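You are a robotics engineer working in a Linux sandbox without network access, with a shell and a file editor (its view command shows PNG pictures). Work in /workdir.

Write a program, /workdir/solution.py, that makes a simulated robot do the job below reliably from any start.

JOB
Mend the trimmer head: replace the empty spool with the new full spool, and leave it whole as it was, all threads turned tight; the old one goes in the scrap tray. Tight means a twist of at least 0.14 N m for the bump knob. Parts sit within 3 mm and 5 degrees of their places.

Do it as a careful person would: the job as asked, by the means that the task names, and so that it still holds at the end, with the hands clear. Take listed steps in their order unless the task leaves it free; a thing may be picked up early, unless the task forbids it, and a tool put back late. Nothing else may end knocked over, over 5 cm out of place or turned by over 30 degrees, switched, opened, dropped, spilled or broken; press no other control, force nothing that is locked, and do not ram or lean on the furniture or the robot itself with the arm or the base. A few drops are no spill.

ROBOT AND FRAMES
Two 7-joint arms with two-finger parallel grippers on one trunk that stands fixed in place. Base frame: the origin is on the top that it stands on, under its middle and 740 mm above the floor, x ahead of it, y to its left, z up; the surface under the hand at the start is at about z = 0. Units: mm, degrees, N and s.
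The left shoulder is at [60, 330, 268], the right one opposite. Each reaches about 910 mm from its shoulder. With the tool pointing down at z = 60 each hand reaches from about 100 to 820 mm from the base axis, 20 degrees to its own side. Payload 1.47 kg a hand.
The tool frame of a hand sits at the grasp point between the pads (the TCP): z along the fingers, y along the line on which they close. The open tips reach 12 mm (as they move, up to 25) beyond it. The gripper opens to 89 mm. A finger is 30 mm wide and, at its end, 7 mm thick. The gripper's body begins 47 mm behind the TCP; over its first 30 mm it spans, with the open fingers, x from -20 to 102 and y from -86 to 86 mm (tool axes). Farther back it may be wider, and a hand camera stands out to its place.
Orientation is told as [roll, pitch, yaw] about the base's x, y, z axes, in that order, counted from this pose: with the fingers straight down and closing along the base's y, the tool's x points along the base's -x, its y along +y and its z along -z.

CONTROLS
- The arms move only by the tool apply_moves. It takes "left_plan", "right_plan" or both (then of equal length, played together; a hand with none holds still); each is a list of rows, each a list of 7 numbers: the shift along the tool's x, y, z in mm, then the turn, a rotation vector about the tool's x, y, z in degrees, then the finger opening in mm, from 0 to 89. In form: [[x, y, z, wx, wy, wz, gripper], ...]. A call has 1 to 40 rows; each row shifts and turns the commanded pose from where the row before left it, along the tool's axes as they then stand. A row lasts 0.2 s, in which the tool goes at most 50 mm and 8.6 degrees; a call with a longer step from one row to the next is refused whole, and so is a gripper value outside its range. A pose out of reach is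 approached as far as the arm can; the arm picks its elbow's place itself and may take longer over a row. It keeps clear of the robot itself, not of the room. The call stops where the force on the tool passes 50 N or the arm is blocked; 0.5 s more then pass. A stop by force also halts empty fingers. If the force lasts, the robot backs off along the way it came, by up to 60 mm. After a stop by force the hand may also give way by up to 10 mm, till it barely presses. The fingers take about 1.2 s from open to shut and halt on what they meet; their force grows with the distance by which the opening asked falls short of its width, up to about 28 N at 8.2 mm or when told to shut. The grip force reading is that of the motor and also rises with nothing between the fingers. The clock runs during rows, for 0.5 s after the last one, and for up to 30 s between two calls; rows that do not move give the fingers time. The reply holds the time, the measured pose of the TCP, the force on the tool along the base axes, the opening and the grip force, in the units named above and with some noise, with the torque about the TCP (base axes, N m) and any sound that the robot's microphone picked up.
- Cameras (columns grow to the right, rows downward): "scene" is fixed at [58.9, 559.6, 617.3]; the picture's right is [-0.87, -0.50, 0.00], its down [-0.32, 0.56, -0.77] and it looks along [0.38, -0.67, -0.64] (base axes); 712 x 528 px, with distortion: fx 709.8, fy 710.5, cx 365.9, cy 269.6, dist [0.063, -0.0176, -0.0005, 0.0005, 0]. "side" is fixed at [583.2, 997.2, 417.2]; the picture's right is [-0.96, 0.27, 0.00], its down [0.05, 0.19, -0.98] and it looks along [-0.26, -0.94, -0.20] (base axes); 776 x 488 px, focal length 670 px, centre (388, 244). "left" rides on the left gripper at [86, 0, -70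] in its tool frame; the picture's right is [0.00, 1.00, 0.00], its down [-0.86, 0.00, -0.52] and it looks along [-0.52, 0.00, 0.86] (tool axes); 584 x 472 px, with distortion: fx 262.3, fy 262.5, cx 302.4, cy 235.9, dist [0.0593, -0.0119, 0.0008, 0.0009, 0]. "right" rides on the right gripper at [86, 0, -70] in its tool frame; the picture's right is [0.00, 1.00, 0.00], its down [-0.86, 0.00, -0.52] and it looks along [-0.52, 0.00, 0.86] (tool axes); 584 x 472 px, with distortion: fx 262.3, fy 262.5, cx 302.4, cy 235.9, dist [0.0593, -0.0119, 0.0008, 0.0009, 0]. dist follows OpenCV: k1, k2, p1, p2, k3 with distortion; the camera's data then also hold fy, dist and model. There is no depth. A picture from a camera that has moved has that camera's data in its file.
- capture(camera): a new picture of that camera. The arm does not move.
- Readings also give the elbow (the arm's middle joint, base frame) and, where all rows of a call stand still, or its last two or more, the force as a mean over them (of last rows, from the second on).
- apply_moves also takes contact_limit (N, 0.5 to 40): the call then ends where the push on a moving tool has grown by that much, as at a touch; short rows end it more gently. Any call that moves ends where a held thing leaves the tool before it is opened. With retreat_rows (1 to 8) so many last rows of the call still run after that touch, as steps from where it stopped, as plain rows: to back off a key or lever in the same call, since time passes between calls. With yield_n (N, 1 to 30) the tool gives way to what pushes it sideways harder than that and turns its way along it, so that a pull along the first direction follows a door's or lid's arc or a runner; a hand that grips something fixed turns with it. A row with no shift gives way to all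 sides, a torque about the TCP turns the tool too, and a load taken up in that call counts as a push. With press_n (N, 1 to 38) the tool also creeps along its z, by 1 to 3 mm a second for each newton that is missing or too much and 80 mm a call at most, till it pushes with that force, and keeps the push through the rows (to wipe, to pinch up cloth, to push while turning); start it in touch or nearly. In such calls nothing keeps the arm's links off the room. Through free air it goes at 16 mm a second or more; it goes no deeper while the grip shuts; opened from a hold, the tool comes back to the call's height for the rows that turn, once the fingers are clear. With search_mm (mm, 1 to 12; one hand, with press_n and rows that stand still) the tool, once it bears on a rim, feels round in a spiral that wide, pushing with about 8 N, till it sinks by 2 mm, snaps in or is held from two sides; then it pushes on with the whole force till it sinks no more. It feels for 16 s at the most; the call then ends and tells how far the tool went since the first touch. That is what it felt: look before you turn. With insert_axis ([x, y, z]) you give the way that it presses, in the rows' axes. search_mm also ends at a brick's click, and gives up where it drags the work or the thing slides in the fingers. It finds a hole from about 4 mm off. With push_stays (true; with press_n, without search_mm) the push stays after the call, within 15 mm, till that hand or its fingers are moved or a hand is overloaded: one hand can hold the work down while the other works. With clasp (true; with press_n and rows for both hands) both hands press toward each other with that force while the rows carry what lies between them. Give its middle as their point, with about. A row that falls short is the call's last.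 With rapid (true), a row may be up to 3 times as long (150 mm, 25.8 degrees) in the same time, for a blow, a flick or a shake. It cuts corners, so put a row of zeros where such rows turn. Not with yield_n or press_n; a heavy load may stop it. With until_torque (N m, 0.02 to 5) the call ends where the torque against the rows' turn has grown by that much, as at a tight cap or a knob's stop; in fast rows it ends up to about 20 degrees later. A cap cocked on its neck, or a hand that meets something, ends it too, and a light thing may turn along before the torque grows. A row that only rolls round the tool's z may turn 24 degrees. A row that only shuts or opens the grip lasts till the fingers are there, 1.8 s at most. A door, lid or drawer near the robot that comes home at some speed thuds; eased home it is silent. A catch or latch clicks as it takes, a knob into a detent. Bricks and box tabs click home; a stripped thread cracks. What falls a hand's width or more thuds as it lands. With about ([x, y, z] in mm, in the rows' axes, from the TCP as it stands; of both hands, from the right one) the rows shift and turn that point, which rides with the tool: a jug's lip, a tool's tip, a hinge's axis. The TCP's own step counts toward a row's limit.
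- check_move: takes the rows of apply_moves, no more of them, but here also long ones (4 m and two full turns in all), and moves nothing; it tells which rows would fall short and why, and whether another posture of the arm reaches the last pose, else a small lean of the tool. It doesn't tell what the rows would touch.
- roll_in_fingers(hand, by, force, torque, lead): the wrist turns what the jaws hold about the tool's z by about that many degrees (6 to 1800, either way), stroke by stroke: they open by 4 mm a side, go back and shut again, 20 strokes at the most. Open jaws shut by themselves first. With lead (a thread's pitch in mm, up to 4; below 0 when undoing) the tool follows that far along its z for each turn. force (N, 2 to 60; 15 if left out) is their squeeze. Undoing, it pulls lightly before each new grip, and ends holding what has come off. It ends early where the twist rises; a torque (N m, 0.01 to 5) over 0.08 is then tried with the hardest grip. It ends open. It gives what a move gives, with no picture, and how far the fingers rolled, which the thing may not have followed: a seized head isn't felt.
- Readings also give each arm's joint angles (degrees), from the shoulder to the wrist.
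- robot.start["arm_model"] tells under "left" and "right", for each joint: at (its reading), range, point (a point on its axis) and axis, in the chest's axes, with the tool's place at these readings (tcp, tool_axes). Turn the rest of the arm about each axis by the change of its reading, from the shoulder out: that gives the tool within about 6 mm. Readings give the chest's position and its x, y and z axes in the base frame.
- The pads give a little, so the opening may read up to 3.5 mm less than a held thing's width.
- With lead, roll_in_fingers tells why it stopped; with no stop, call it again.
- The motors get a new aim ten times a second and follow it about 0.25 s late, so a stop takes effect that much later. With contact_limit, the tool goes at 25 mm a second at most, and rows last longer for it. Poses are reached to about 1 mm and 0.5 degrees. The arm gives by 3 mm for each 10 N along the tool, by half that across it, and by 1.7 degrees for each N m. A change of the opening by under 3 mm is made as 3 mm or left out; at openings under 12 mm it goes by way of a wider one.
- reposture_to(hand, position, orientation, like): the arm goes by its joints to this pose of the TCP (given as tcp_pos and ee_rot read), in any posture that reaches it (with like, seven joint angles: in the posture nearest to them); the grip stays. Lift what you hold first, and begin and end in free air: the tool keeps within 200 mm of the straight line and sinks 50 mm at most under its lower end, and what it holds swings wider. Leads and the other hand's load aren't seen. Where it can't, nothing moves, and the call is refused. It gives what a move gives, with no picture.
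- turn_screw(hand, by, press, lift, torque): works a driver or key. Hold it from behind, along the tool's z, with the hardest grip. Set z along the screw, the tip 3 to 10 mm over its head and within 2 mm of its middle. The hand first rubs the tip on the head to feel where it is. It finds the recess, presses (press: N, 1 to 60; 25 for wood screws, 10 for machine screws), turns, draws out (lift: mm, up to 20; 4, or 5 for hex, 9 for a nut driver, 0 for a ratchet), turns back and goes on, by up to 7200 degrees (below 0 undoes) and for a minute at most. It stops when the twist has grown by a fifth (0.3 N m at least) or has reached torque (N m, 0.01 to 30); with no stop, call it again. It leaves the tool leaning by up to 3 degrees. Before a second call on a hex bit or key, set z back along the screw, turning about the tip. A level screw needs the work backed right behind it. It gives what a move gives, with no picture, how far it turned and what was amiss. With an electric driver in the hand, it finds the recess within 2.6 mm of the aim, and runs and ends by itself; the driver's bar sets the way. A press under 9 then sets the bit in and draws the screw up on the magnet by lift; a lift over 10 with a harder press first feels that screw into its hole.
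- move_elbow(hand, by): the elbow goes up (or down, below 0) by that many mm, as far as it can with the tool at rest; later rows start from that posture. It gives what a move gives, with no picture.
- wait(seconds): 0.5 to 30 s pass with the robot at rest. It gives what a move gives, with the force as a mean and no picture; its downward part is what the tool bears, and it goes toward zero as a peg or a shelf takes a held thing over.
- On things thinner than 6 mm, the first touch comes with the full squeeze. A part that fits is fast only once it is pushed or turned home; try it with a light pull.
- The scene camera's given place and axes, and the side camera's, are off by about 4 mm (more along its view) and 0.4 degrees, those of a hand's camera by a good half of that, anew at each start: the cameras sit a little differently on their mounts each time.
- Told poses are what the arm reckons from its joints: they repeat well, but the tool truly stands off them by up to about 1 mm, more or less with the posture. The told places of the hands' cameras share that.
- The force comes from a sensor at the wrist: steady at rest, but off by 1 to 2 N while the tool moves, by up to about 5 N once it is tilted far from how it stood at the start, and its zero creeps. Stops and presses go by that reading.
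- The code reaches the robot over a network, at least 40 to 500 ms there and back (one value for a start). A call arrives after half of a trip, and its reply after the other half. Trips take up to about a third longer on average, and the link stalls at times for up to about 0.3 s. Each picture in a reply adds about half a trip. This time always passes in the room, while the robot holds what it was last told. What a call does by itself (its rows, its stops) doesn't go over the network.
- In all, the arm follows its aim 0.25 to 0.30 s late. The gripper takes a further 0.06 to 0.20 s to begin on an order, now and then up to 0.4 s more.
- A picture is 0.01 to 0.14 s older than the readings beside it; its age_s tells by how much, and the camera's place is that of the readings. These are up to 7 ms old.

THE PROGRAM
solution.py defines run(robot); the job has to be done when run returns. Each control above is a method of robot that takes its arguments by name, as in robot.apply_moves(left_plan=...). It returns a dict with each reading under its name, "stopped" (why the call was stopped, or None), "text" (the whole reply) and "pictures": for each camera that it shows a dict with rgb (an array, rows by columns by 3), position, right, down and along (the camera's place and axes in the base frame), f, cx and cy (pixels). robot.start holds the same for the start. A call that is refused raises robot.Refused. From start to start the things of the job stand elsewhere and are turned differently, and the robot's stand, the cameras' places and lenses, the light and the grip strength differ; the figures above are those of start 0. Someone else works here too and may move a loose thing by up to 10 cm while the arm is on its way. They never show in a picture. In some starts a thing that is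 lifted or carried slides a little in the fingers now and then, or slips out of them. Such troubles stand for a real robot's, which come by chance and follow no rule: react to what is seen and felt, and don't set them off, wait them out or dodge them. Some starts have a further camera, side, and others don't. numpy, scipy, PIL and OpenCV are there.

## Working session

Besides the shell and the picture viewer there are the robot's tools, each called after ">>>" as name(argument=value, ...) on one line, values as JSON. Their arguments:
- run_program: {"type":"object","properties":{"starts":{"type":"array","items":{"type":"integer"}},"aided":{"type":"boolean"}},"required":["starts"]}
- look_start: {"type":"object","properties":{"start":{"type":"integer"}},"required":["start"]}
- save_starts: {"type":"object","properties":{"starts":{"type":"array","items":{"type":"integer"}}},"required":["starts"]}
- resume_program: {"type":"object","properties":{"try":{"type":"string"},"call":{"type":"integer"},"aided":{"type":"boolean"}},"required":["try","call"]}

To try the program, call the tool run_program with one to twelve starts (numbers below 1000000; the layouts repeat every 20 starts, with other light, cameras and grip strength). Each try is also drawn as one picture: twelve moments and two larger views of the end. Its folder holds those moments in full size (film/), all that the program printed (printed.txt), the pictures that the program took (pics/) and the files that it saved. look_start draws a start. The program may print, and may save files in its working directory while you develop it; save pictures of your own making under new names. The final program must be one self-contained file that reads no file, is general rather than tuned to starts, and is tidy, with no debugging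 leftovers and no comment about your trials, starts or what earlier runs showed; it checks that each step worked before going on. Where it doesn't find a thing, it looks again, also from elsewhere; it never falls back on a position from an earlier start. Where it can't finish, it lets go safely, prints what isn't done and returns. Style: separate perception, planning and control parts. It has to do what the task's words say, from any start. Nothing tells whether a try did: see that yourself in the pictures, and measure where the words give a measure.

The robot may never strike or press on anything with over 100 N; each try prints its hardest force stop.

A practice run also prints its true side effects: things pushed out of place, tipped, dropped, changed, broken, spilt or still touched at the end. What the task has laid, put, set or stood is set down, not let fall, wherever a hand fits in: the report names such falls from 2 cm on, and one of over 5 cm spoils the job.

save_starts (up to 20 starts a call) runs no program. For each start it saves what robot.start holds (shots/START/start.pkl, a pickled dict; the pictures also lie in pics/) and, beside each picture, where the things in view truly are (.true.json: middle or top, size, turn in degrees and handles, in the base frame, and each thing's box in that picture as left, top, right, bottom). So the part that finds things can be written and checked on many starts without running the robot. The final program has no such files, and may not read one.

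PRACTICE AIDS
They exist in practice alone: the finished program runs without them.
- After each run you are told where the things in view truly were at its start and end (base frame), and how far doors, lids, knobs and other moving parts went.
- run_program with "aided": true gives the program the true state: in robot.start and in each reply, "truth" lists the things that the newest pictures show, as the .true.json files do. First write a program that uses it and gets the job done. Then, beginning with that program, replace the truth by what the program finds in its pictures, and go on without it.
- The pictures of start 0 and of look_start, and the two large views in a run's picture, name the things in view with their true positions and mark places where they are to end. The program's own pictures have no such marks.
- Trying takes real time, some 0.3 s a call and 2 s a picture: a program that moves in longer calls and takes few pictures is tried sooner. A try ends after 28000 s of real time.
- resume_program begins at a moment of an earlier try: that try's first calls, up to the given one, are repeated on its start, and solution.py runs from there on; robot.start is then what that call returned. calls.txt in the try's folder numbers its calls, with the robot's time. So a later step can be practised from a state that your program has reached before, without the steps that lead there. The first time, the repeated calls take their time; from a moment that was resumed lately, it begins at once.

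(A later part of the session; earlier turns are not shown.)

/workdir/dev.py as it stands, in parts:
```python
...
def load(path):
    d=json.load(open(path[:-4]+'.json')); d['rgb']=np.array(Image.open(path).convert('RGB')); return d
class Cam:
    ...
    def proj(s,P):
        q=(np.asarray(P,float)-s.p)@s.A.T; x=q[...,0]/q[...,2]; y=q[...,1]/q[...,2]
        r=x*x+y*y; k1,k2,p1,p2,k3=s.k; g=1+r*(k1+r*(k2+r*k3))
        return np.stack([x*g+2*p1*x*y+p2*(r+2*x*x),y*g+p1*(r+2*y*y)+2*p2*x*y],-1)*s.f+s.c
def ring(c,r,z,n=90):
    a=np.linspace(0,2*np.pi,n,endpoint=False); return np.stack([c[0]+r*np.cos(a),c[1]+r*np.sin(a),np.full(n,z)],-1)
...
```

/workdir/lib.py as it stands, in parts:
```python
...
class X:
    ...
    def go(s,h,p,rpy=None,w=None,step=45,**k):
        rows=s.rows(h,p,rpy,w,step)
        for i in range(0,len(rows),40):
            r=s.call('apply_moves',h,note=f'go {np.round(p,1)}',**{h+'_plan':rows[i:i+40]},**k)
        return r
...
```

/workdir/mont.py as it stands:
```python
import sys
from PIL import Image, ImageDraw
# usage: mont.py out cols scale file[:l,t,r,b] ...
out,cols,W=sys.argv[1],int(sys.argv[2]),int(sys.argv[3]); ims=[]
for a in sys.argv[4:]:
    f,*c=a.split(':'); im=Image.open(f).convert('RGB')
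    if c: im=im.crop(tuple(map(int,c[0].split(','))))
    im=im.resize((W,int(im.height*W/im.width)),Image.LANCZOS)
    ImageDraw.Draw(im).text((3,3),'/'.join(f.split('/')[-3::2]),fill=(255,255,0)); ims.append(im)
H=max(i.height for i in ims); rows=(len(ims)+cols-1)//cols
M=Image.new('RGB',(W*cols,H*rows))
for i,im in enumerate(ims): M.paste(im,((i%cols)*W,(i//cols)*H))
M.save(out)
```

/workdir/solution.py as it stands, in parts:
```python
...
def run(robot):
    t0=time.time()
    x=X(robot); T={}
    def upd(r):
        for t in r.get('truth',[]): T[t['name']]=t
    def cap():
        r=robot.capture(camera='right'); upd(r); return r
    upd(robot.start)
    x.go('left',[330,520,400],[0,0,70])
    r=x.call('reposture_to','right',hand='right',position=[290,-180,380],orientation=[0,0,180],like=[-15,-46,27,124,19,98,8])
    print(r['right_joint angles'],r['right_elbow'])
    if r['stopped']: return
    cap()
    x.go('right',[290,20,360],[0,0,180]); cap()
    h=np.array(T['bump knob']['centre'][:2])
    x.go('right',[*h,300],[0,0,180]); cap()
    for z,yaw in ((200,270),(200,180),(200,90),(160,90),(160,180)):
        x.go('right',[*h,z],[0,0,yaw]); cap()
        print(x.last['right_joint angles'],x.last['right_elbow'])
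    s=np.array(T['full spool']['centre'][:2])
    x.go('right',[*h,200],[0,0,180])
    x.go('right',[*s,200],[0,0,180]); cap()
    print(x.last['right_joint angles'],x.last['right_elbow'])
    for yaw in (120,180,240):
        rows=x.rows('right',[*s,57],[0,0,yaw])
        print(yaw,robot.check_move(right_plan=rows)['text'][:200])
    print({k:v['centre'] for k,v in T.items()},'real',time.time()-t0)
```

View /workdir/v/a.png

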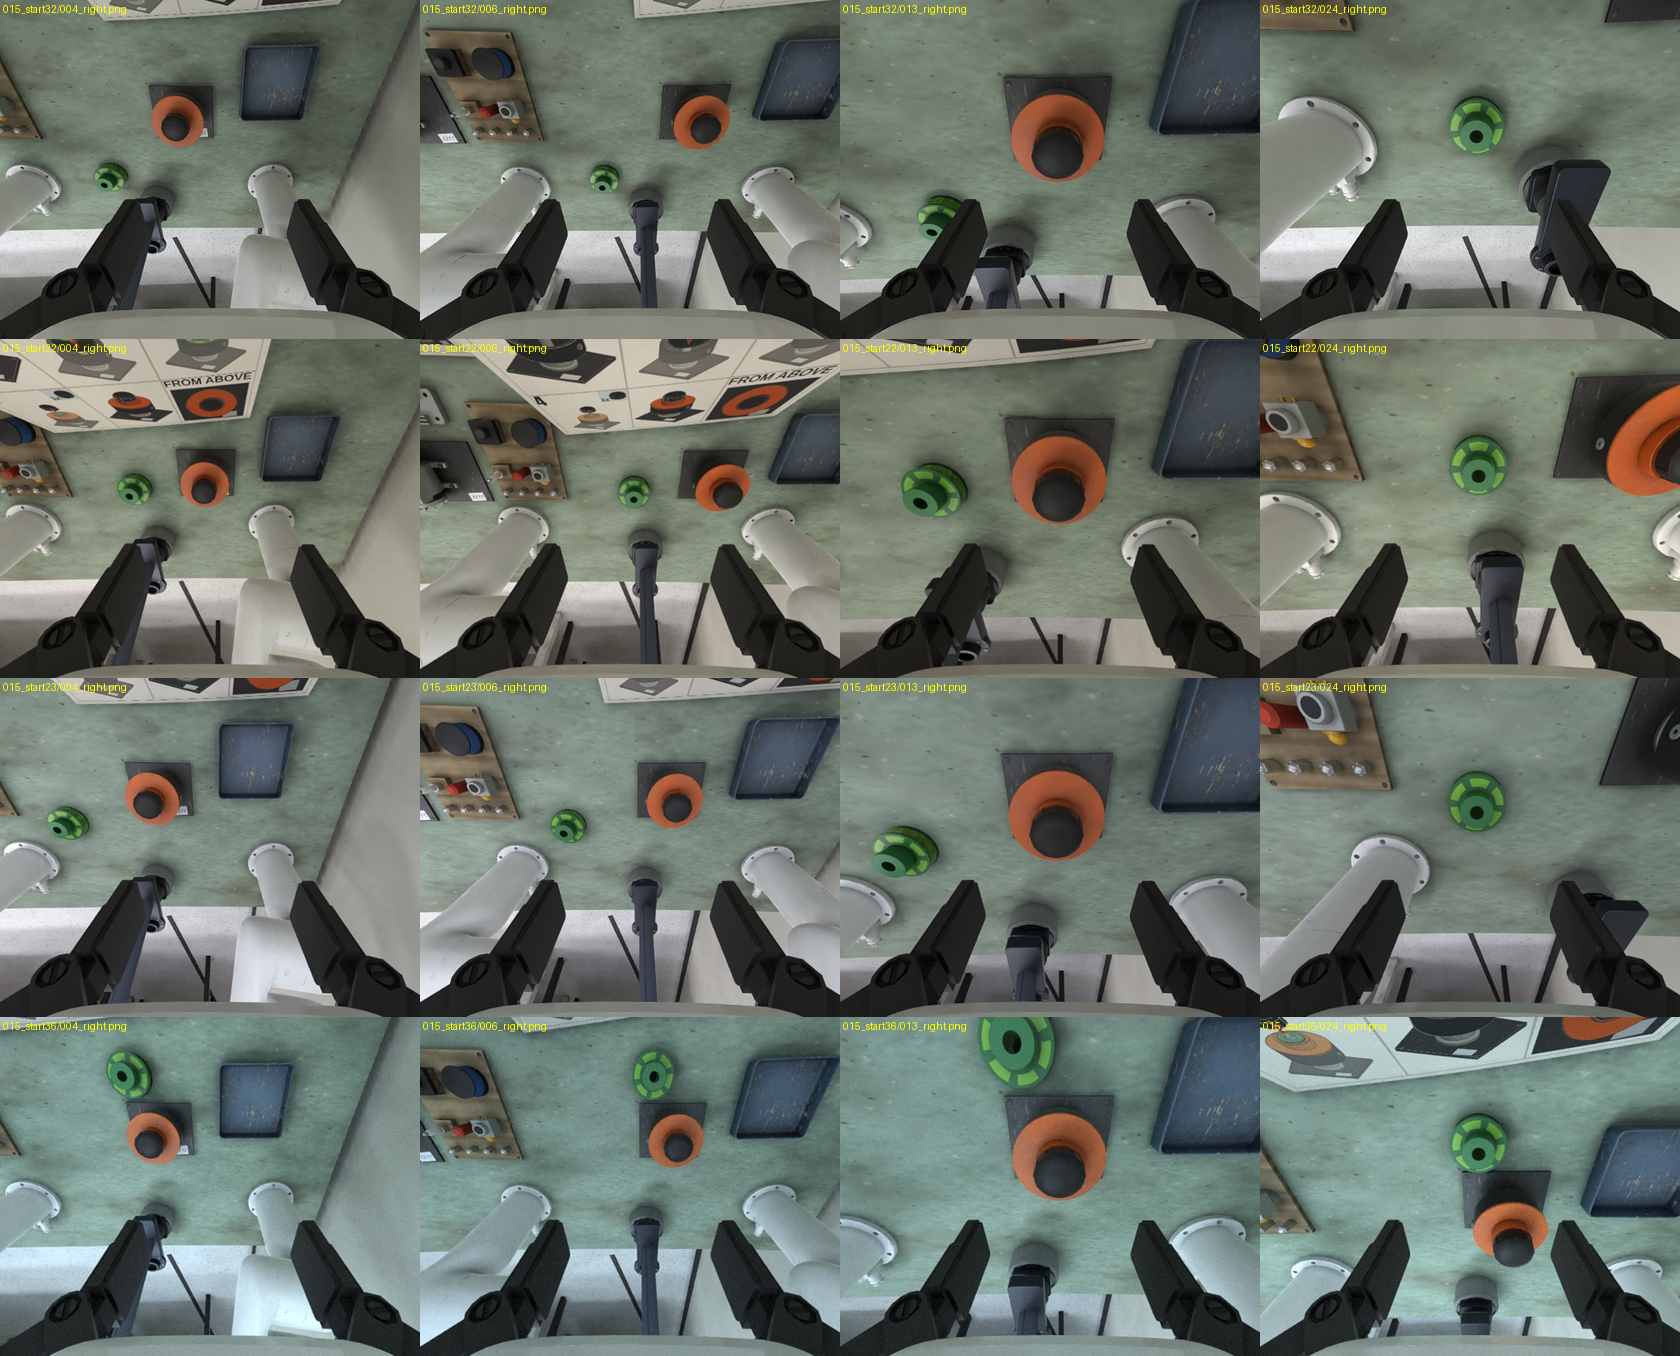

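```bash
cd /workdir && python3 - <<'E'
s=open('solution.py').read()
s=s.replace("    t0=time.time()\n","    import io,contextlib\n    with contextlib.redirect_stdout(io.StringIO()): T=go(robot)\n    pickle.dump(T,open('T.pkl','wb'))\ndef go(robot):\n")
s=s[:s.index("    for yaw in (120")]+"    return T\n"
open('solution.py','w').write(s)
E
```

```text
(no output)
```

>>> run_program(starts=[25,27,29,33,34,37], aided=true)

```text
start 25: the program ran to its end; ended at 28 s after 20 calls; force stops 0; side effects: none; picture: runs/016_start25/film.png
truly, at the start (base frame, mm): full spool middle [353.0, 65.0, 26.0], turned -46.0 degrees; spool cover middle [308.0, -100.0, 81.0], turned -90.0 degrees; bump knob middle [308.0, -100.0, 108.0], turned -90.0 degrees; scrap top [368.0, -300.0, 4.0], turned -90.0 degrees; trimmer head leaflet middle [586.0, -49.0, 133.0], turned -96.0 degrees; scrap tray middle [368.0, -300.0, 16.0], turned -90.0 degrees; air filter pod middle [404.0, 285.0, 28.0], turned -90.0 degrees
truly, at the end (base frame, mm): full spool middle [353.0, 65.0, 26.0], turned -46.0 degrees; spool cover middle [308.0, -100.0, 81.0], turned -90.0 degrees; bump knob middle [308.0, -100.0, 108.0], turned -90.0 degrees; scrap top [368.0, -300.0, 4.0], turned -90.0 degrees; carburetor middle [322.0, 279.0, 32.0], turned -90.0 degrees; trimmer head leaflet middle [586.0, -49.0, 133.0], turned -96.0 degrees; air filter pod middle [404.0, 285.0, 28.0], turned -90.0 degrees; cap nut middle [272.0, 271.0, 20.0], turned -90.0 degrees; cap nut middle [272.0, 307.0, 20.0], turned -90.0 degrees; plug cap middle [320.0, 327.0, 30.0], turned -90.0 degrees; cap nut middle [272.0, 343.0, 20.0], turned -90.0 degrees; small spark plug middle [320.0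, 371.0, 39.0], turned -90.0 degrees; reed block middle [404.0, 367.0, 28.0], turned -90.0 degrees; cap nut middle [272.0, 379.0, 20.0], turned -90.0 degrees; finned head middle [443.0, 485.0, 12.0], turned 0.0 degrees; scrap tray middle [368.0, -300.0, 16.0], turned -90.0 degrees

start 27: the program ran to its end; ended at 36 s after 20 calls; force stops 0; side effects: none; picture: runs/016_start27/film.png
truly, at the start (base frame, mm): full spool middle [291.0, 81.0, 26.0], turned 169.0 degrees; spool cover middle [308.0, -150.0, 81.0], turned -90.0 degrees; bump knob middle [308.0, -150.0, 108.0], turned -90.0 degrees; scrap top [368.0, -350.0, 4.0], turned -90.0 degrees; trimmer head leaflet middle [609.0, -234.0, 133.0], turned -95.0 degrees; air filter pod middle [404.0, 235.0, 28.0], turned -90.0 degrees; scrap tray middle [368.0, -350.0, 16.0], turned -90.0 degrees; carburetor middle [322.0, 229.0, 32.0], turned -90.0 degrees; cap nut middle [272.0, 221.0, 20.0], turned -90.0 degrees; plug cap middle [320.0, 277.0, 30.0], turned -90.0 degrees; reed block middle [404.0, 317.0, 28.0], turned -90.0 degrees; cap nut middle [272.0, 257.0, 20.0], turned -90.0 degrees
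truly, at the end (base frame, mm): full spool middle [291.0, 81.0, 26.0], turned 169.0 degrees; spool cover middle [308.0, -150.0, 81.0], turned -90.0 degrees; bump knob middle [308.0, -150.0, 108.0], turned -90.0 degrees; scrap top [368.0, -350.0, 4.0], turned -90.0 degrees; carburetor middle [322.0, 229.0, 32.0], turned -90.0 degrees; cap nut middle [272.0, 221.0, 20.0], turned -90.0 degrees; cap nut middle [272.0, 257.0, 20.0], turned -90.0 degrees; air filter pod middle [404.0, 235.0, 28.0], turned -90.0 degrees; plug cap middle [320.0, 277.0, 30.0], turned -90.0 degrees; cap nut middle [272.0, 293.0, 20.0], turned -90.0 degrees; small spark plug middle [320.0, 321.0, 39.0], turned -90.0 degrees; cap nut middle [272.0, 329.0, 20.0], turned -90.0 degrees; reed block middle [404.0, 317.0, 28.0], turned -90.0 degrees; cylinder barrel middle [443.0, 575.0, 27.0], turned -180.0 degrees; finned head middle [443.0, 435.0, 12.0], turned 0.0 degrees; engine leaflet middle [617.0, 510.0, 133.0], turned -90.0 degrees

start 29: the program ran to its end; ended at 29 s after 20 calls; force stops 0; side effects: none; picture: runs/016_start29/film.png
truly, at the start (base frame, mm): full spool middle [166.0, 28.0, 26.0], turned 117.0 degrees; spool cover middle [308.0, -50.0, 81.0], turned -90.0 degrees; bump knob middle [308.0, -50.0, 108.0], turned -90.0 degrees; scrap top [368.0, -250.0, 4.0], turned -90.0 degrees; scrap tray middle [368.0, -250.0, 16.0], turned -90.0 degrees; trimmer head leaflet middle [566.0, -142.0, 133.0], turned -86.0 degrees; air filter pod middle [404.0, 335.0, 28.0], turned -90.0 degrees
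truly, at the end (base frame, mm): full spool middle [166.0, 28.0, 26.0], turned 117.0 degrees; spool cover middle [308.0, -50.0, 81.0], turned -90.0 degrees; bump knob middle [308.0, -50.0, 108.0], turned -90.0 degrees; scrap top [368.0, -250.0, 4.0], turned -90.0 degrees; cap nut middle [272.0, 321.0, 20.0], turned -90.0 degrees; small spark plug middle [320.0, 421.0, 39.0], turned -90.0 degrees; carburetor middle [322.0, 329.0, 32.0], turned -90.0 degrees; cap nut middle [272.0, 357.0, 20.0], turned -90.0 degrees; reed block middle [404.0, 417.0, 28.0], turned -90.0 degrees; scrap tray middle [368.0, -250.0, 16.0], turned -90.0 degrees; plug cap middle [320.0, 377.0, 30.0], turned -90.0 degrees; cap nut middle [272.0, 429.0, 20.0], turned -90.0 degrees; cap nut middle [272.0, 393.0, 20.0], turned -90.0 degrees; finned head middle [443.0, 535.0, 12.0], turned 0.0 degrees; cylinder barrel middle [443.0, 675.0, 27.0], turned -180.0 degrees; air filter pod middle [404.0, 335.0, 28.0], turned -90.0 degrees

start 33: the program ran to its end; ended at 27 s after 20 calls; force stops 0; side effects: none; picture: runs/016_start33/film.png
truly, at the start (base frame, mm): full spool middle [273.0, 77.0, 26.0], turned 139.0 degrees; spool cover middle [308.0, -150.0, 81.0], turned -90.0 degrees; bump knob middle [308.0, -150.0, 108.0], turned -90.0 degrees; scrap top [368.0, -350.0, 4.0], turned -90.0 degrees; trimmer head leaflet middle [603.0, -173.0, 133.0], turned -91.0 degrees; scrap tray middle [368.0, -350.0, 16.0], turned -90.0 degrees; air filter pod middle [404.0, 235.0, 28.0], turned -90.0 degrees; carburetor middle [322.0, 229.0, 32.0], turned -90.0 degrees; cap nut middle [272.0, 221.0, 20.0], turned -90.0 degrees; plug cap middle [320.0, 277.0, 30.0],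 turned -90.0 degrees; reed block middle [404.0, 317.0, 28.0], turned -90.0 degrees; cap nut middle [272.0, 257.0, 20.0], turned -90.0 degrees; small spark plug middle [320.0, 321.0, 39.0], turned -90.0 degrees; cap nut middle [272.0, 293.0, 20.0], turned -90.0 degrees
truly, at the end (base frame, mm): full spool middle [273.0, 77.0, 26.0], turned 139.0 degrees; spool cover middle [308.0, -150.0, 81.0], turned -90.0 degrees; bump knob middle [308.0, -150.0, 108.0], turned -90.0 degrees; scrap top [368.0, -350.0, 4.0], turned -90.0 degrees; cap nut middle [272.0, 221.0, 20.0], turned -90.0 degrees; carburetor middle [322.0, 229.0, 32.0], turned -90.0 degrees; cap nut middle [272.0, 257.0, 20.0], turned -90.0 degrees; plug cap middle [320.0, 277.0, 30.0], turned -90.0 degrees; air filter pod middle [404.0, 235.0, 28.0], turned -90.0 degrees; cap nut middle [272.0, 293.0, 20.0], turned -90.0 degrees; small spark plug middle [320.0, 321.0, 39.0], turned -90.0 degrees; cap nut middle [272.0, 329.0, 20.0], turned -90.0 degrees; reed block middle [404.0, 317.0, 28.0], turned -90.0 degrees; finned head middle [443.0, 435.0, 12.0], turned 0.0 degrees; engine leaflet middle [617.0, 510.0, 133.0], turned -90.0 degrees; trimmer head leaflet middle [603.0, -173.0, 133.0], turned -91.0 degrees

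start 34: the program ran to its end; ended at 29 s after 20 calls; force stops 0; side effects: none; picture: runs/016_start34/film.png
truly, at the start (base frame, mm): full spool middle [174.0, 155.0, 26.0], turned 158.0 degrees; spool cover middle [258.0, -50.0, 81.0], turned -90.0 degrees; bump knob middle [258.0, -50.0, 108.0], turned -90.0 degrees; scrap top [318.0, -250.0, 4.0], turned -90.0 degrees; trimmer head leaflet middle [529.0, 6.0, 133.0], turned -92.0 degrees; scrap tray middle [318.0, -250.0, 16.0], turned -90.0 degrees; air filter pod middle [354.0, 335.0, 28.0], turned -90.0 degrees; carburetor middle [272.0, 329.0, 32.0], turned -90.0 degrees; cap nut middle [222.0, 321.0, 20.0], turned -90.0 degrees; plug cap middle [270.0, 377.0, 30.0], turned -90.0 degrees; cap nut middle [222.0, 357.0, 20.0], turned -90.0 degrees; reed block middle [354.0, 417.0, 28.0], turned -90.0 degrees; small spark plug middle [270.0, 421.0, 39.0], turned -90.0 degrees; cap nut middle [222.0, 393.0, 20.0], turned -90.0 degrees
truly, at the end (base frame, mm): full spool middle [174.0, 155.0, 26.0], turned 158.0 degrees; spool cover middle [258.0, -50.0, 81.0], turned -90.0 degrees; bump knob middle [258.0, -50.0, 108.0], turned -90.0 degrees; scrap top [318.0, -250.0, 4.0], turned -90.0 degrees; cap nut middle [222.0, 321.0, 20.0], turned -90.0 degrees; carburetor middle [272.0, 329.0, 32.0], turned -90.0 degrees; cap nut middle [222.0, 357.0, 20.0], turned -90.0 degrees; plug cap middle [270.0, 377.0, 30.0], turned -90.0 degrees; cap nut middle [222.0, 393.0, 20.0], turned -90.0 degrees; air filter pod middle [354.0, 335.0, 28.0], turned -90.0 degrees; small spark plug middle [270.0, 421.0, 39.0], turned -90.0 degrees; cap nut middle [222.0, 429.0, 20.0], turned -90.0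 degrees; reed block middle [354.0, 417.0, 28.0], turned -90.0 degrees; trimmer head leaflet middle [529.0, 6.0, 133.0], turned -92.0 degrees; finned head middle [393.0, 535.0, 12.0], turned 0.0 degrees; engine leaflet middle [566.0, 610.0, 133.0], turned -90.0 degrees

start 37: the program ran to its end; ended at 36 s after 20 calls; force stops 0; side effects: none; picture: runs/016_start37/film.png
truly, at the start (base frame, mm): full spool middle [301.0, 81.0, 26.0], turned -113.0 degrees; spool cover middle [258.0, -50.0, 81.0], turned -90.0 degrees; bump knob middle [258.0, -50.0, 108.0], turned -90.0 degrees; scrap top [318.0, -250.0, 4.0], turned -90.0 degrees; trimmer head leaflet middle [509.0, 17.0, 133.0], turned -92.0 degrees; scrap tray middle [318.0, -250.0, 16.0], turned -90.0 degrees; air filter pod middle [354.0, 335.0, 28.0], turned -90.0 degrees; carburetor middle [272.0, 329.0, 32.0], turned -90.0 degrees; cap nut middle [222.0, 321.0, 20.0], turned -90.0 degrees
truly, at the end (base frame, mm): full spool middle [301.0, 81.0, 26.0], turned -113.0 degrees; spool cover middle [258.0, -50.0, 81.0], turned -90.0 degrees; bump knob middle [258.0, -50.0, 108.0], turned -90.0 degrees; scrap top [318.0, -250.0, 4.0], turned -90.0 degrees; trimmer head leaflet middle [509.0, 17.0, 133.0], turned -92.0 degrees; carburetor middle [272.0, 329.0, 32.0], turned -90.0 degrees; cap nut middle [222.0, 321.0, 20.0], turned -90.0 degrees; air filter pod middle [354.0, 335.0, 28.0], turned -90.0 degrees; cap nut middle [222.0, 357.0, 20.0], turned -90.0 degrees; plug cap middle [270.0, 377.0, 30.0], turned -90.0 degrees; cap nut middle [222.0, 393.0, 20.0], turned -90.0 degrees; small spark plug middle [270.0, 421.0, 39.0], turned -90.0 degrees; reed block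 middle [354.0, 417.0, 28.0], turned -90.0 degrees; scrap tray middle [318.0, -250.0, 16.0], turned -90.0 degrees; finned head middle [393.0, 535.0, 12.0], turned 0.0 degrees; cap nut middle [222.0, 429.0, 20.0], turned -90.0 degrees
```

```bash
cd /workdir && cat > t3.py <<'E'
from dev import *
import pickle
np.set_printoptions(precision=2,suppress=True,linewidth=220)
L={i:None for i in range(20)}
def layout(s):
    th={}
    for c in ('scene','left','right','side'):
        try:
            for t in json.load(open(f'shots/{s%20}/pics/000_{c}.true.json'))['things']: th[t['name']]=t
        except FileNotFoundError: pass
    return th
if __name__=='__main__':
  for d in sorted(glob.glob('runs/01[56]_*')):
    s=int(d.split('start')[1]); th=layout(s)
    h=th['bump knob']['centre']; sp=th['full spool']['centre']
    cam=Cam(load(sorted(glob.glob(d+'/pics/*right.png'))[2]))
    im=np.log(cv2.GaussianBlur(cam.rgb.astype(np.float32),(0,0),0.7)+6)
    F=np.stack([im[...,0]-im[...,1],im[...,2]-im[...,1],im[...,1]],-1)
    def samp(P):
        u=np.round(cam.proj(P)).astype(int); ok=(u[:,0]>=0)&(u[:,0]<584)&(u[:,1]>=0)&(u[:,1]<472); u=u[ok]; return F[u[:,1],u[:,0]]
    g=np.array([[x,y,0] for x in range(120,400,6) for y in range(-150,200,6)],float)
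    tab=np.median(samp(g),0)
    S={'cover':ring(h,42,77),'knob':ring(h,12,117),'hub':ring(sp,15,51),'tray':ring([h[0]+60,h[1]-200],40,4),'plate':ring([h[0]+58,h[1]],3,8),'wall':ring([250,h[1]-520],30,0),'ped':ring([60,330],20,60)}
    print(s,'tab',tab,' '.join(f'{k} {np.median(samp(v),0)-tab}' for k,v in S.items() if len(samp(v))))
E
python3 t3.py
```

```text
22 tab [-0.06 -0.15  4.9 ] cover [ 0.72 -0.37 -0.41] knob [ 0.08  0.11 -1.  ] hub [-0.32 -0.19 -0.02] tray [-0.04  0.22 -0.57] plate [ 0.06  0.05 -1.09] ped [0.07 0.06 0.06]
23 tab [-0.11 -0.07  4.95] cover [ 0.7  -0.31 -0.38] knob [ 0.09  0.11 -0.93] hub [-0.44 -0.28 -0.1 ] tray [-0.02  0.22 -0.47] plate [ 0.08  0.11 -0.82] ped [0.07 0.06 0.12]
32 tab [-0.1  -0.13  4.86] cover [ 0.73 -0.34 -0.44] knob [ 0.1   0.11 -1.05] hub [-0.2  -0.11  0.12] tray [-0.02  0.23 -0.56] plate [ 0.09  0.08 -1.28] ped [0.08 0.06 0.06]
36 tab [-0.21 -0.05  4.97] cover [ 0.68 -0.3  -0.36] knob [ 0.07  0.11 -0.92] hub [-0.41 -0.25 -0.16] tray [-0.03  0.22 -0.5 ] plate [ 0.02  0.09 -1.03] ped [0.07 0.06 0.08]
25 tab [-0.02 -0.2   4.85] cover [ 0.7  -0.33 -0.4 ] knob [ 0.09  0.1  -1.03] hub [-0.42 -0.26 -0.11] tray [-0.02  0.22 -0.5 ] plate [ 0.06  0.03 -0.83] ped [0.07 0.07 0.11]
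27 tab [-0.11 -0.1   5.09] cover [ 0.68 -0.31 -0.35] knob [ 0.08  0.1  -1.  ] hub [-0.38 -0.24 -0.09] tray [-0.03  0.22 -0.61] plate [ 0.05  0.07 -0.94] ped [0.06 0.06 0.1 ]
29 tab [-0.08 -0.17  5.18] cover [ 0.69 -0.31 -0.35] knob [ 0.09  0.11 -0.96] hub [-0.31 -0.19 -0.06] tray [-0.02  0.22 -0.54] plate [ 0.07  0.08 -0.97] ped [0.07 0.06 0.08]
33 tab [-0.06 -0.16  4.9 ] cover [ 0.73 -0.38 -0.46] knob [ 0.09  0.11 -1.09] hub [-0.38 -0.24 -0.11] tray [-0.02  0.22 -0.67] plate [ 0.08  0.08 -1.11] ped [0.07 0.06 0.05]
34 tab [-0.11 -0.1   4.94] cover [ 0.68 -0.3  -0.36] knob [ 0.09  0.11 -0.93] hub [-0.36 -0.24 -0.08] tray [-0.02  0.22 -0.5 ] plate [ 0.07  0.11 -0.99] ped [0.07 0.06 0.11]
37 tab [-0.07 -0.1   5.  ] cover [ 0.69 -0.31 -0.36] knob [ 0.09  0.11 -0.89] hub [-0.42 -0.26 -0.09] tray [-0.02  0.22 -0.47] plate [ 0.07  0.11 -0.86] ped [0.07 0.06 0.15]
```

```bash
cd /workdir && python3 mont.py v/a.png 3 560 runs/015_start23/pics/019_right.png:150,80,450,340 runs/015_start36/pics/019_right.png:150,80,450,340 runs/015_start32/pics/024_right.png:230,110,370,230 runs/007_start0/pics/200_right.png:200,130,400,300 runs/006_start0/pics/123_right.png:220,160,380,300 runs/007_start0/pics/167_right.png:200,120,410,300 runs/007_start0/pics/171_right.png:200,130,410,310 runs/007_start0/pics/192_right.png:200,130,410,310 runs/006_start0/pics/131_right.png:190,130,420,330; ls runs/015_start23/pics/ | grep png | tr '\n' ' '
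```

```text
000_left.png 000_right.png 000_scene.png 000_side.png 004_right.png 006_right.png 008_right.png 011_right.png 013_right.png 016_right.png 018_right.png 020_right.png 024_right.png Traceback (most recent call last):
  File "/workdir/mont.py", line 6, in <module>
    f,*c=a.split(':'); im=Image.open(f).convert('RGB')
                          ~~~~~~~~~~^^^
    fp = builtins.open(filename, "rb")
FileNotFoundError: [Errno 2] No such file or directory: 'runs/015_start23/pics/019_right.png'
```

View /workdir/v/a.png

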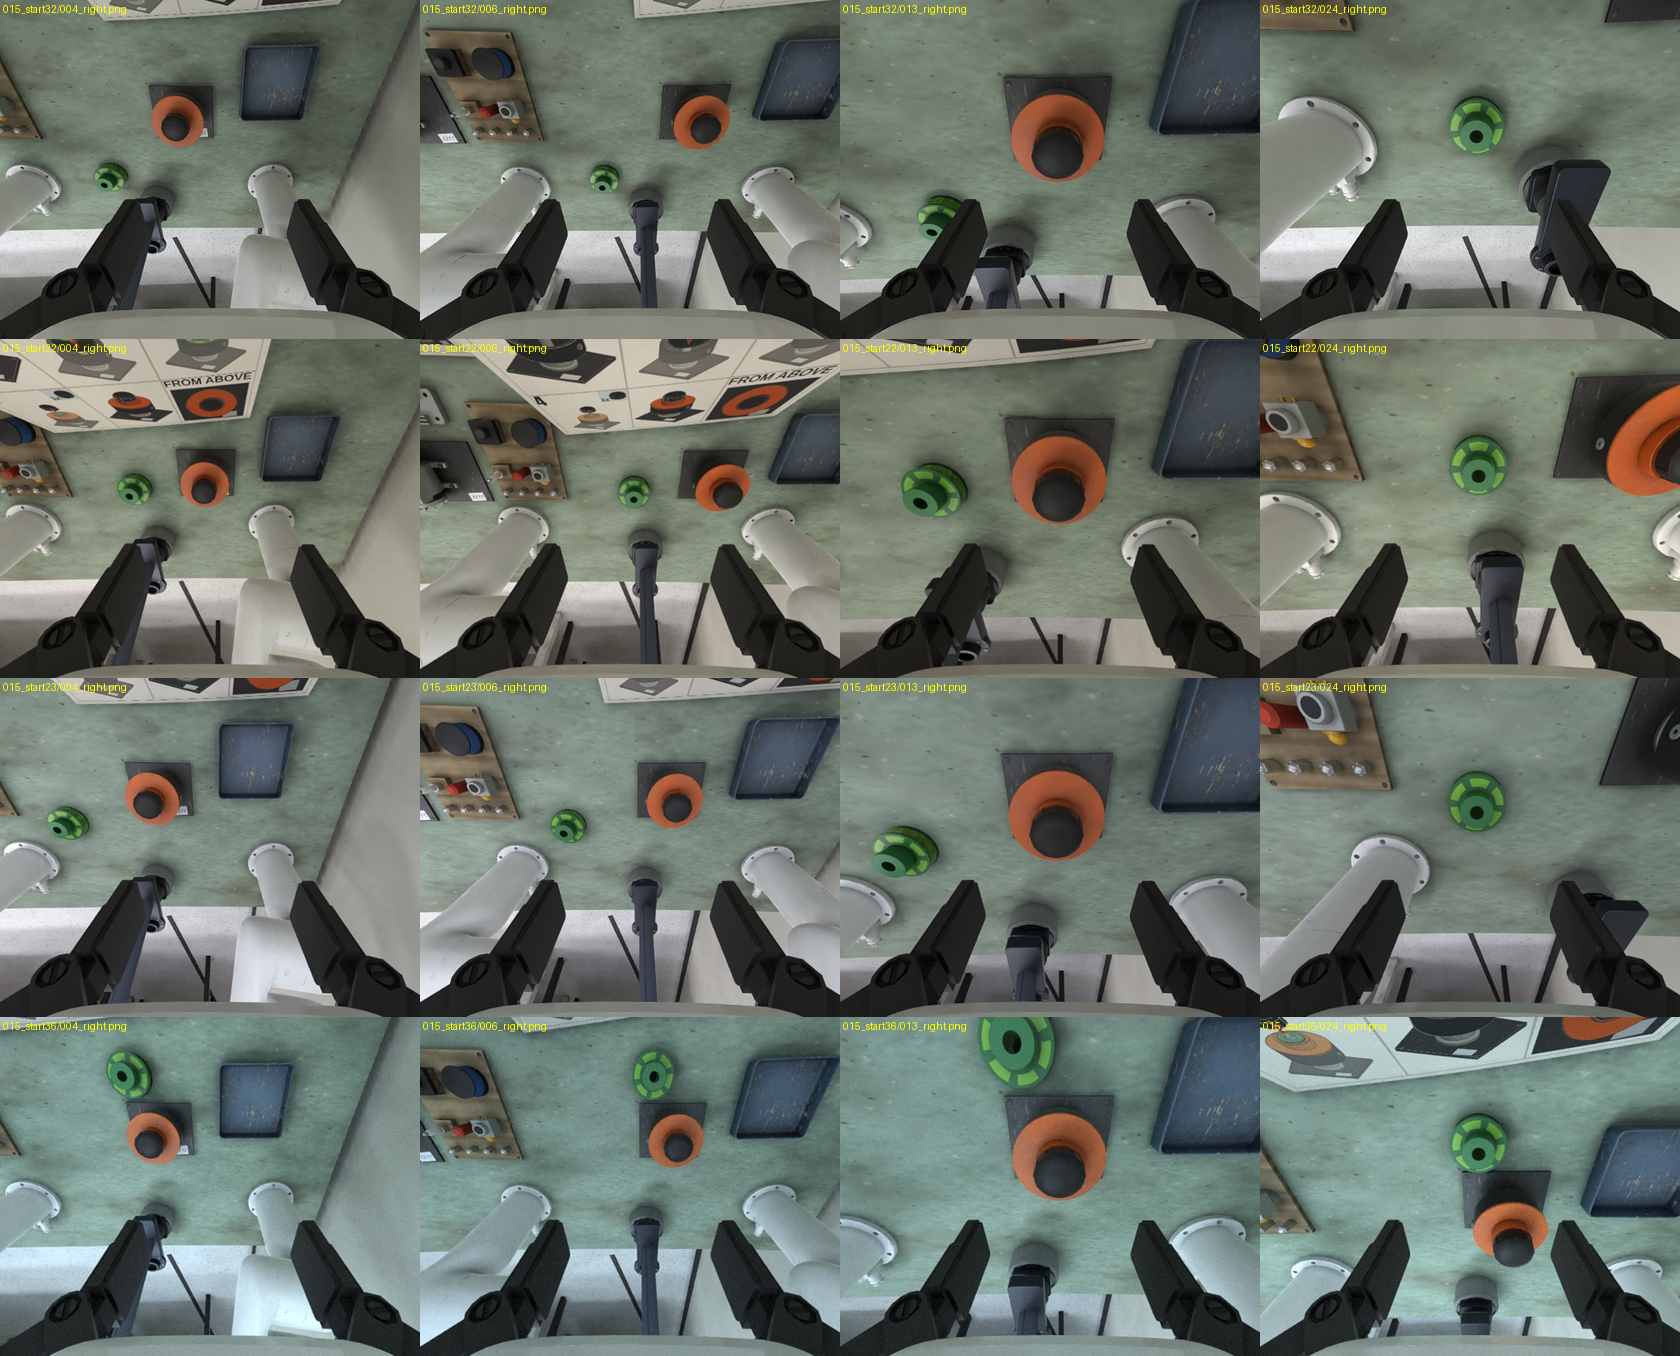

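```bash
cd /workdir && python3 mont.py v/a.png 3 500 runs/015_start23/pics/020_right.png:150,80,450,340 runs/015_start36/pics/020_right.png:150,80,450,340 runs/015_start32/pics/024_right.png:230,110,370,230 runs/007_start0/pics/200_right.png:200,130,400,300 runs/006_start0/pics/123_right.png:220,160,380,300 runs/007_start0/pics/167_right.png:200,120,410,300 runs/007_start0/pics/171_right.png:200,130,410,310 runs/007_start0/pics/192_right.png:200,130,410,310 runs/006_start0/pics/131_right.png:190,130,420,330 && echo ok
```

```text
Traceback (most recent call last):
  File "/workdir/mont.py", line 6, in <module>
    f,*c=a.split(':'); im=Image.open(f).convert('RGB')
                          ~~~~~~~~~~^^^
FileNotFoundError: [Errno 2] No such file or directory: 'runs/015_start36/pics/020_right.png'
```

View /workdir/v/a.png

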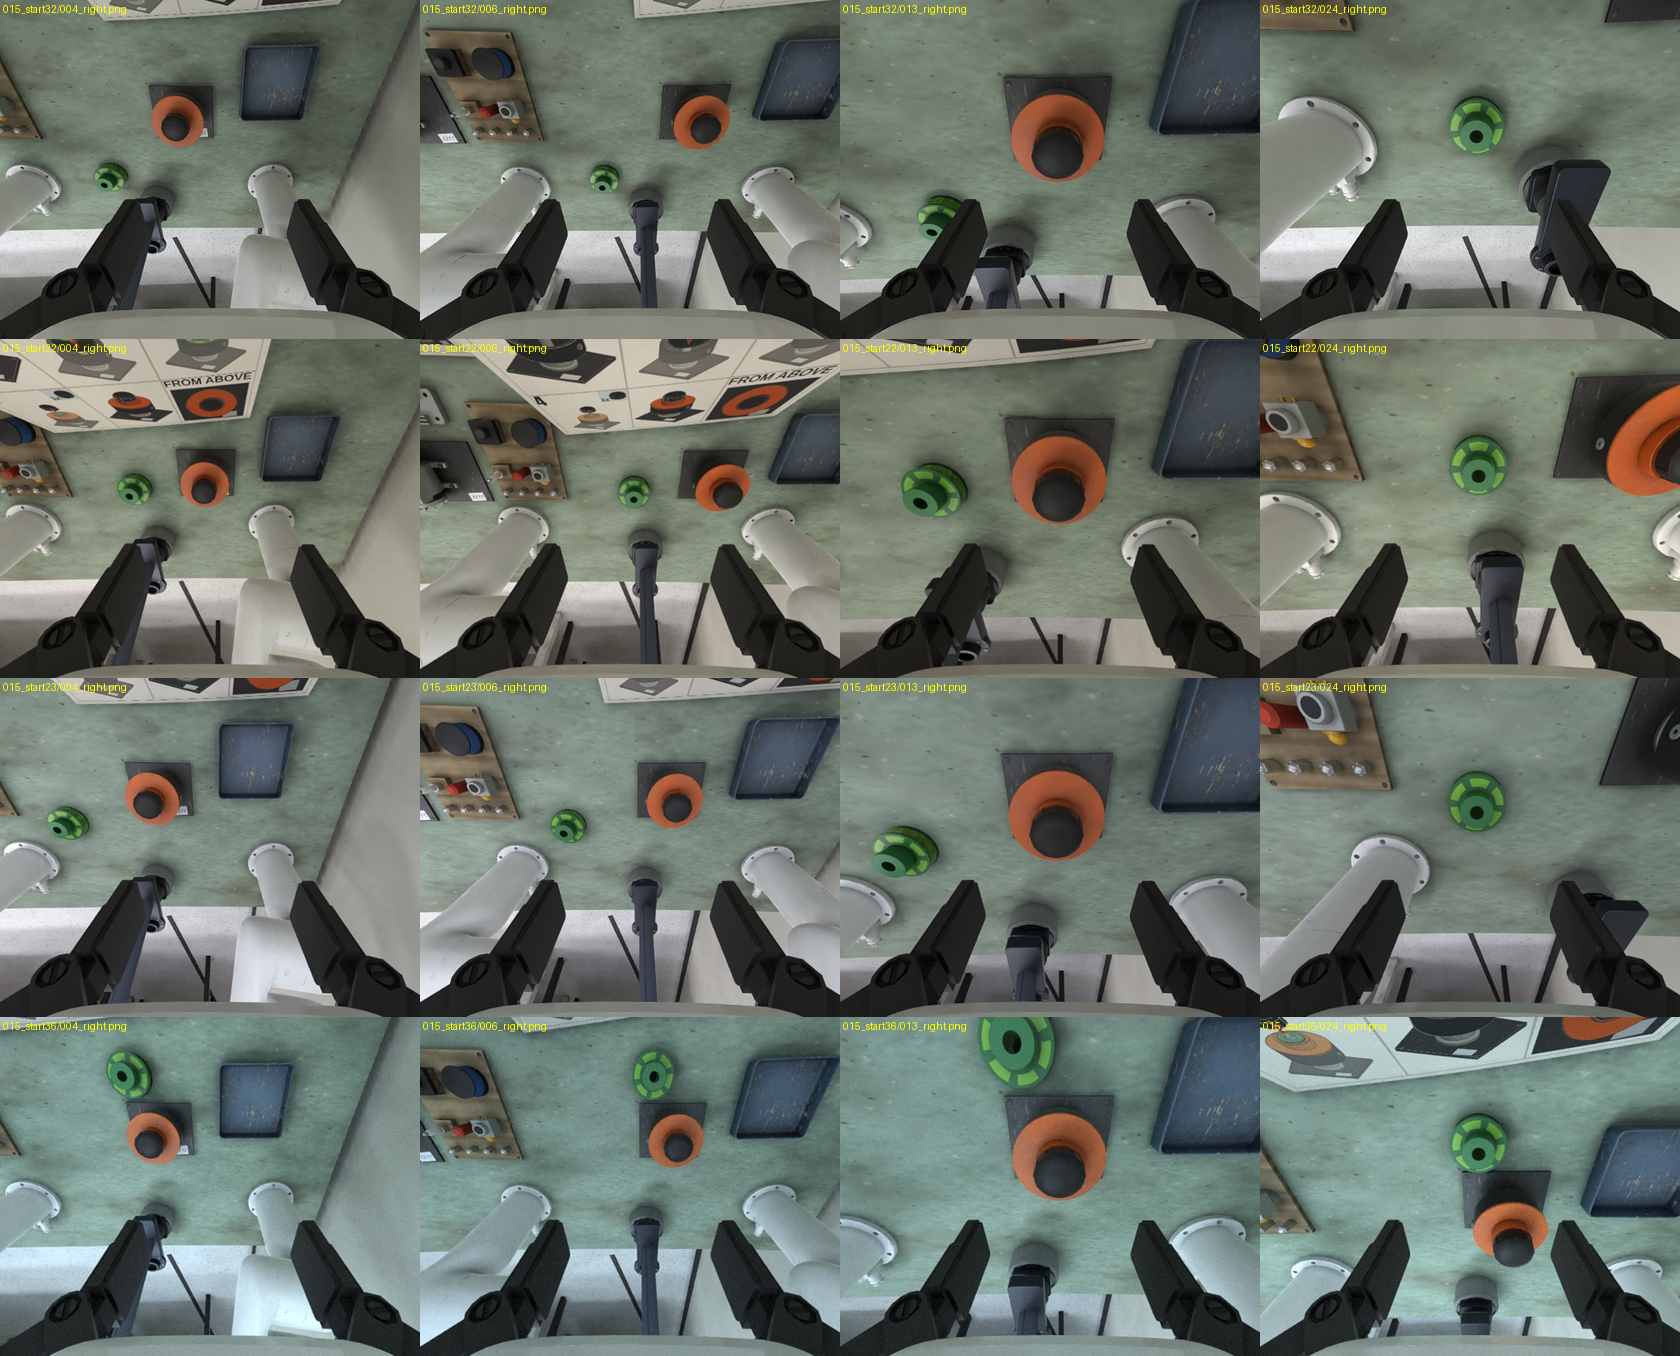

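```bash
cd /workdir && rm -f v/a.png; p(){ ls runs/$1/pics/*right.png | sed -n "$2p"; }; python3 mont.py v/a.png 3 500 $(p 015_start23 9):150,80,450,340 $(p 015_start36 9):150,80,450,340 $(p 015_start32 10):230,110,370,230 runs/007_start0/pics/200_right.png:200,130,400,300 runs/006_start0/pics/123_right.png:220,160,380,300 runs/007_start0/pics/167_right.png:200,120,410,300 runs/007_start0/pics/171_right.png:200,130,410,310 runs/007_start0/pics/192_right.png:200,130,410,310 runs/006_start0/pics/131_right.png:190,130,420,330 && echo ok
```

```text
ok
```

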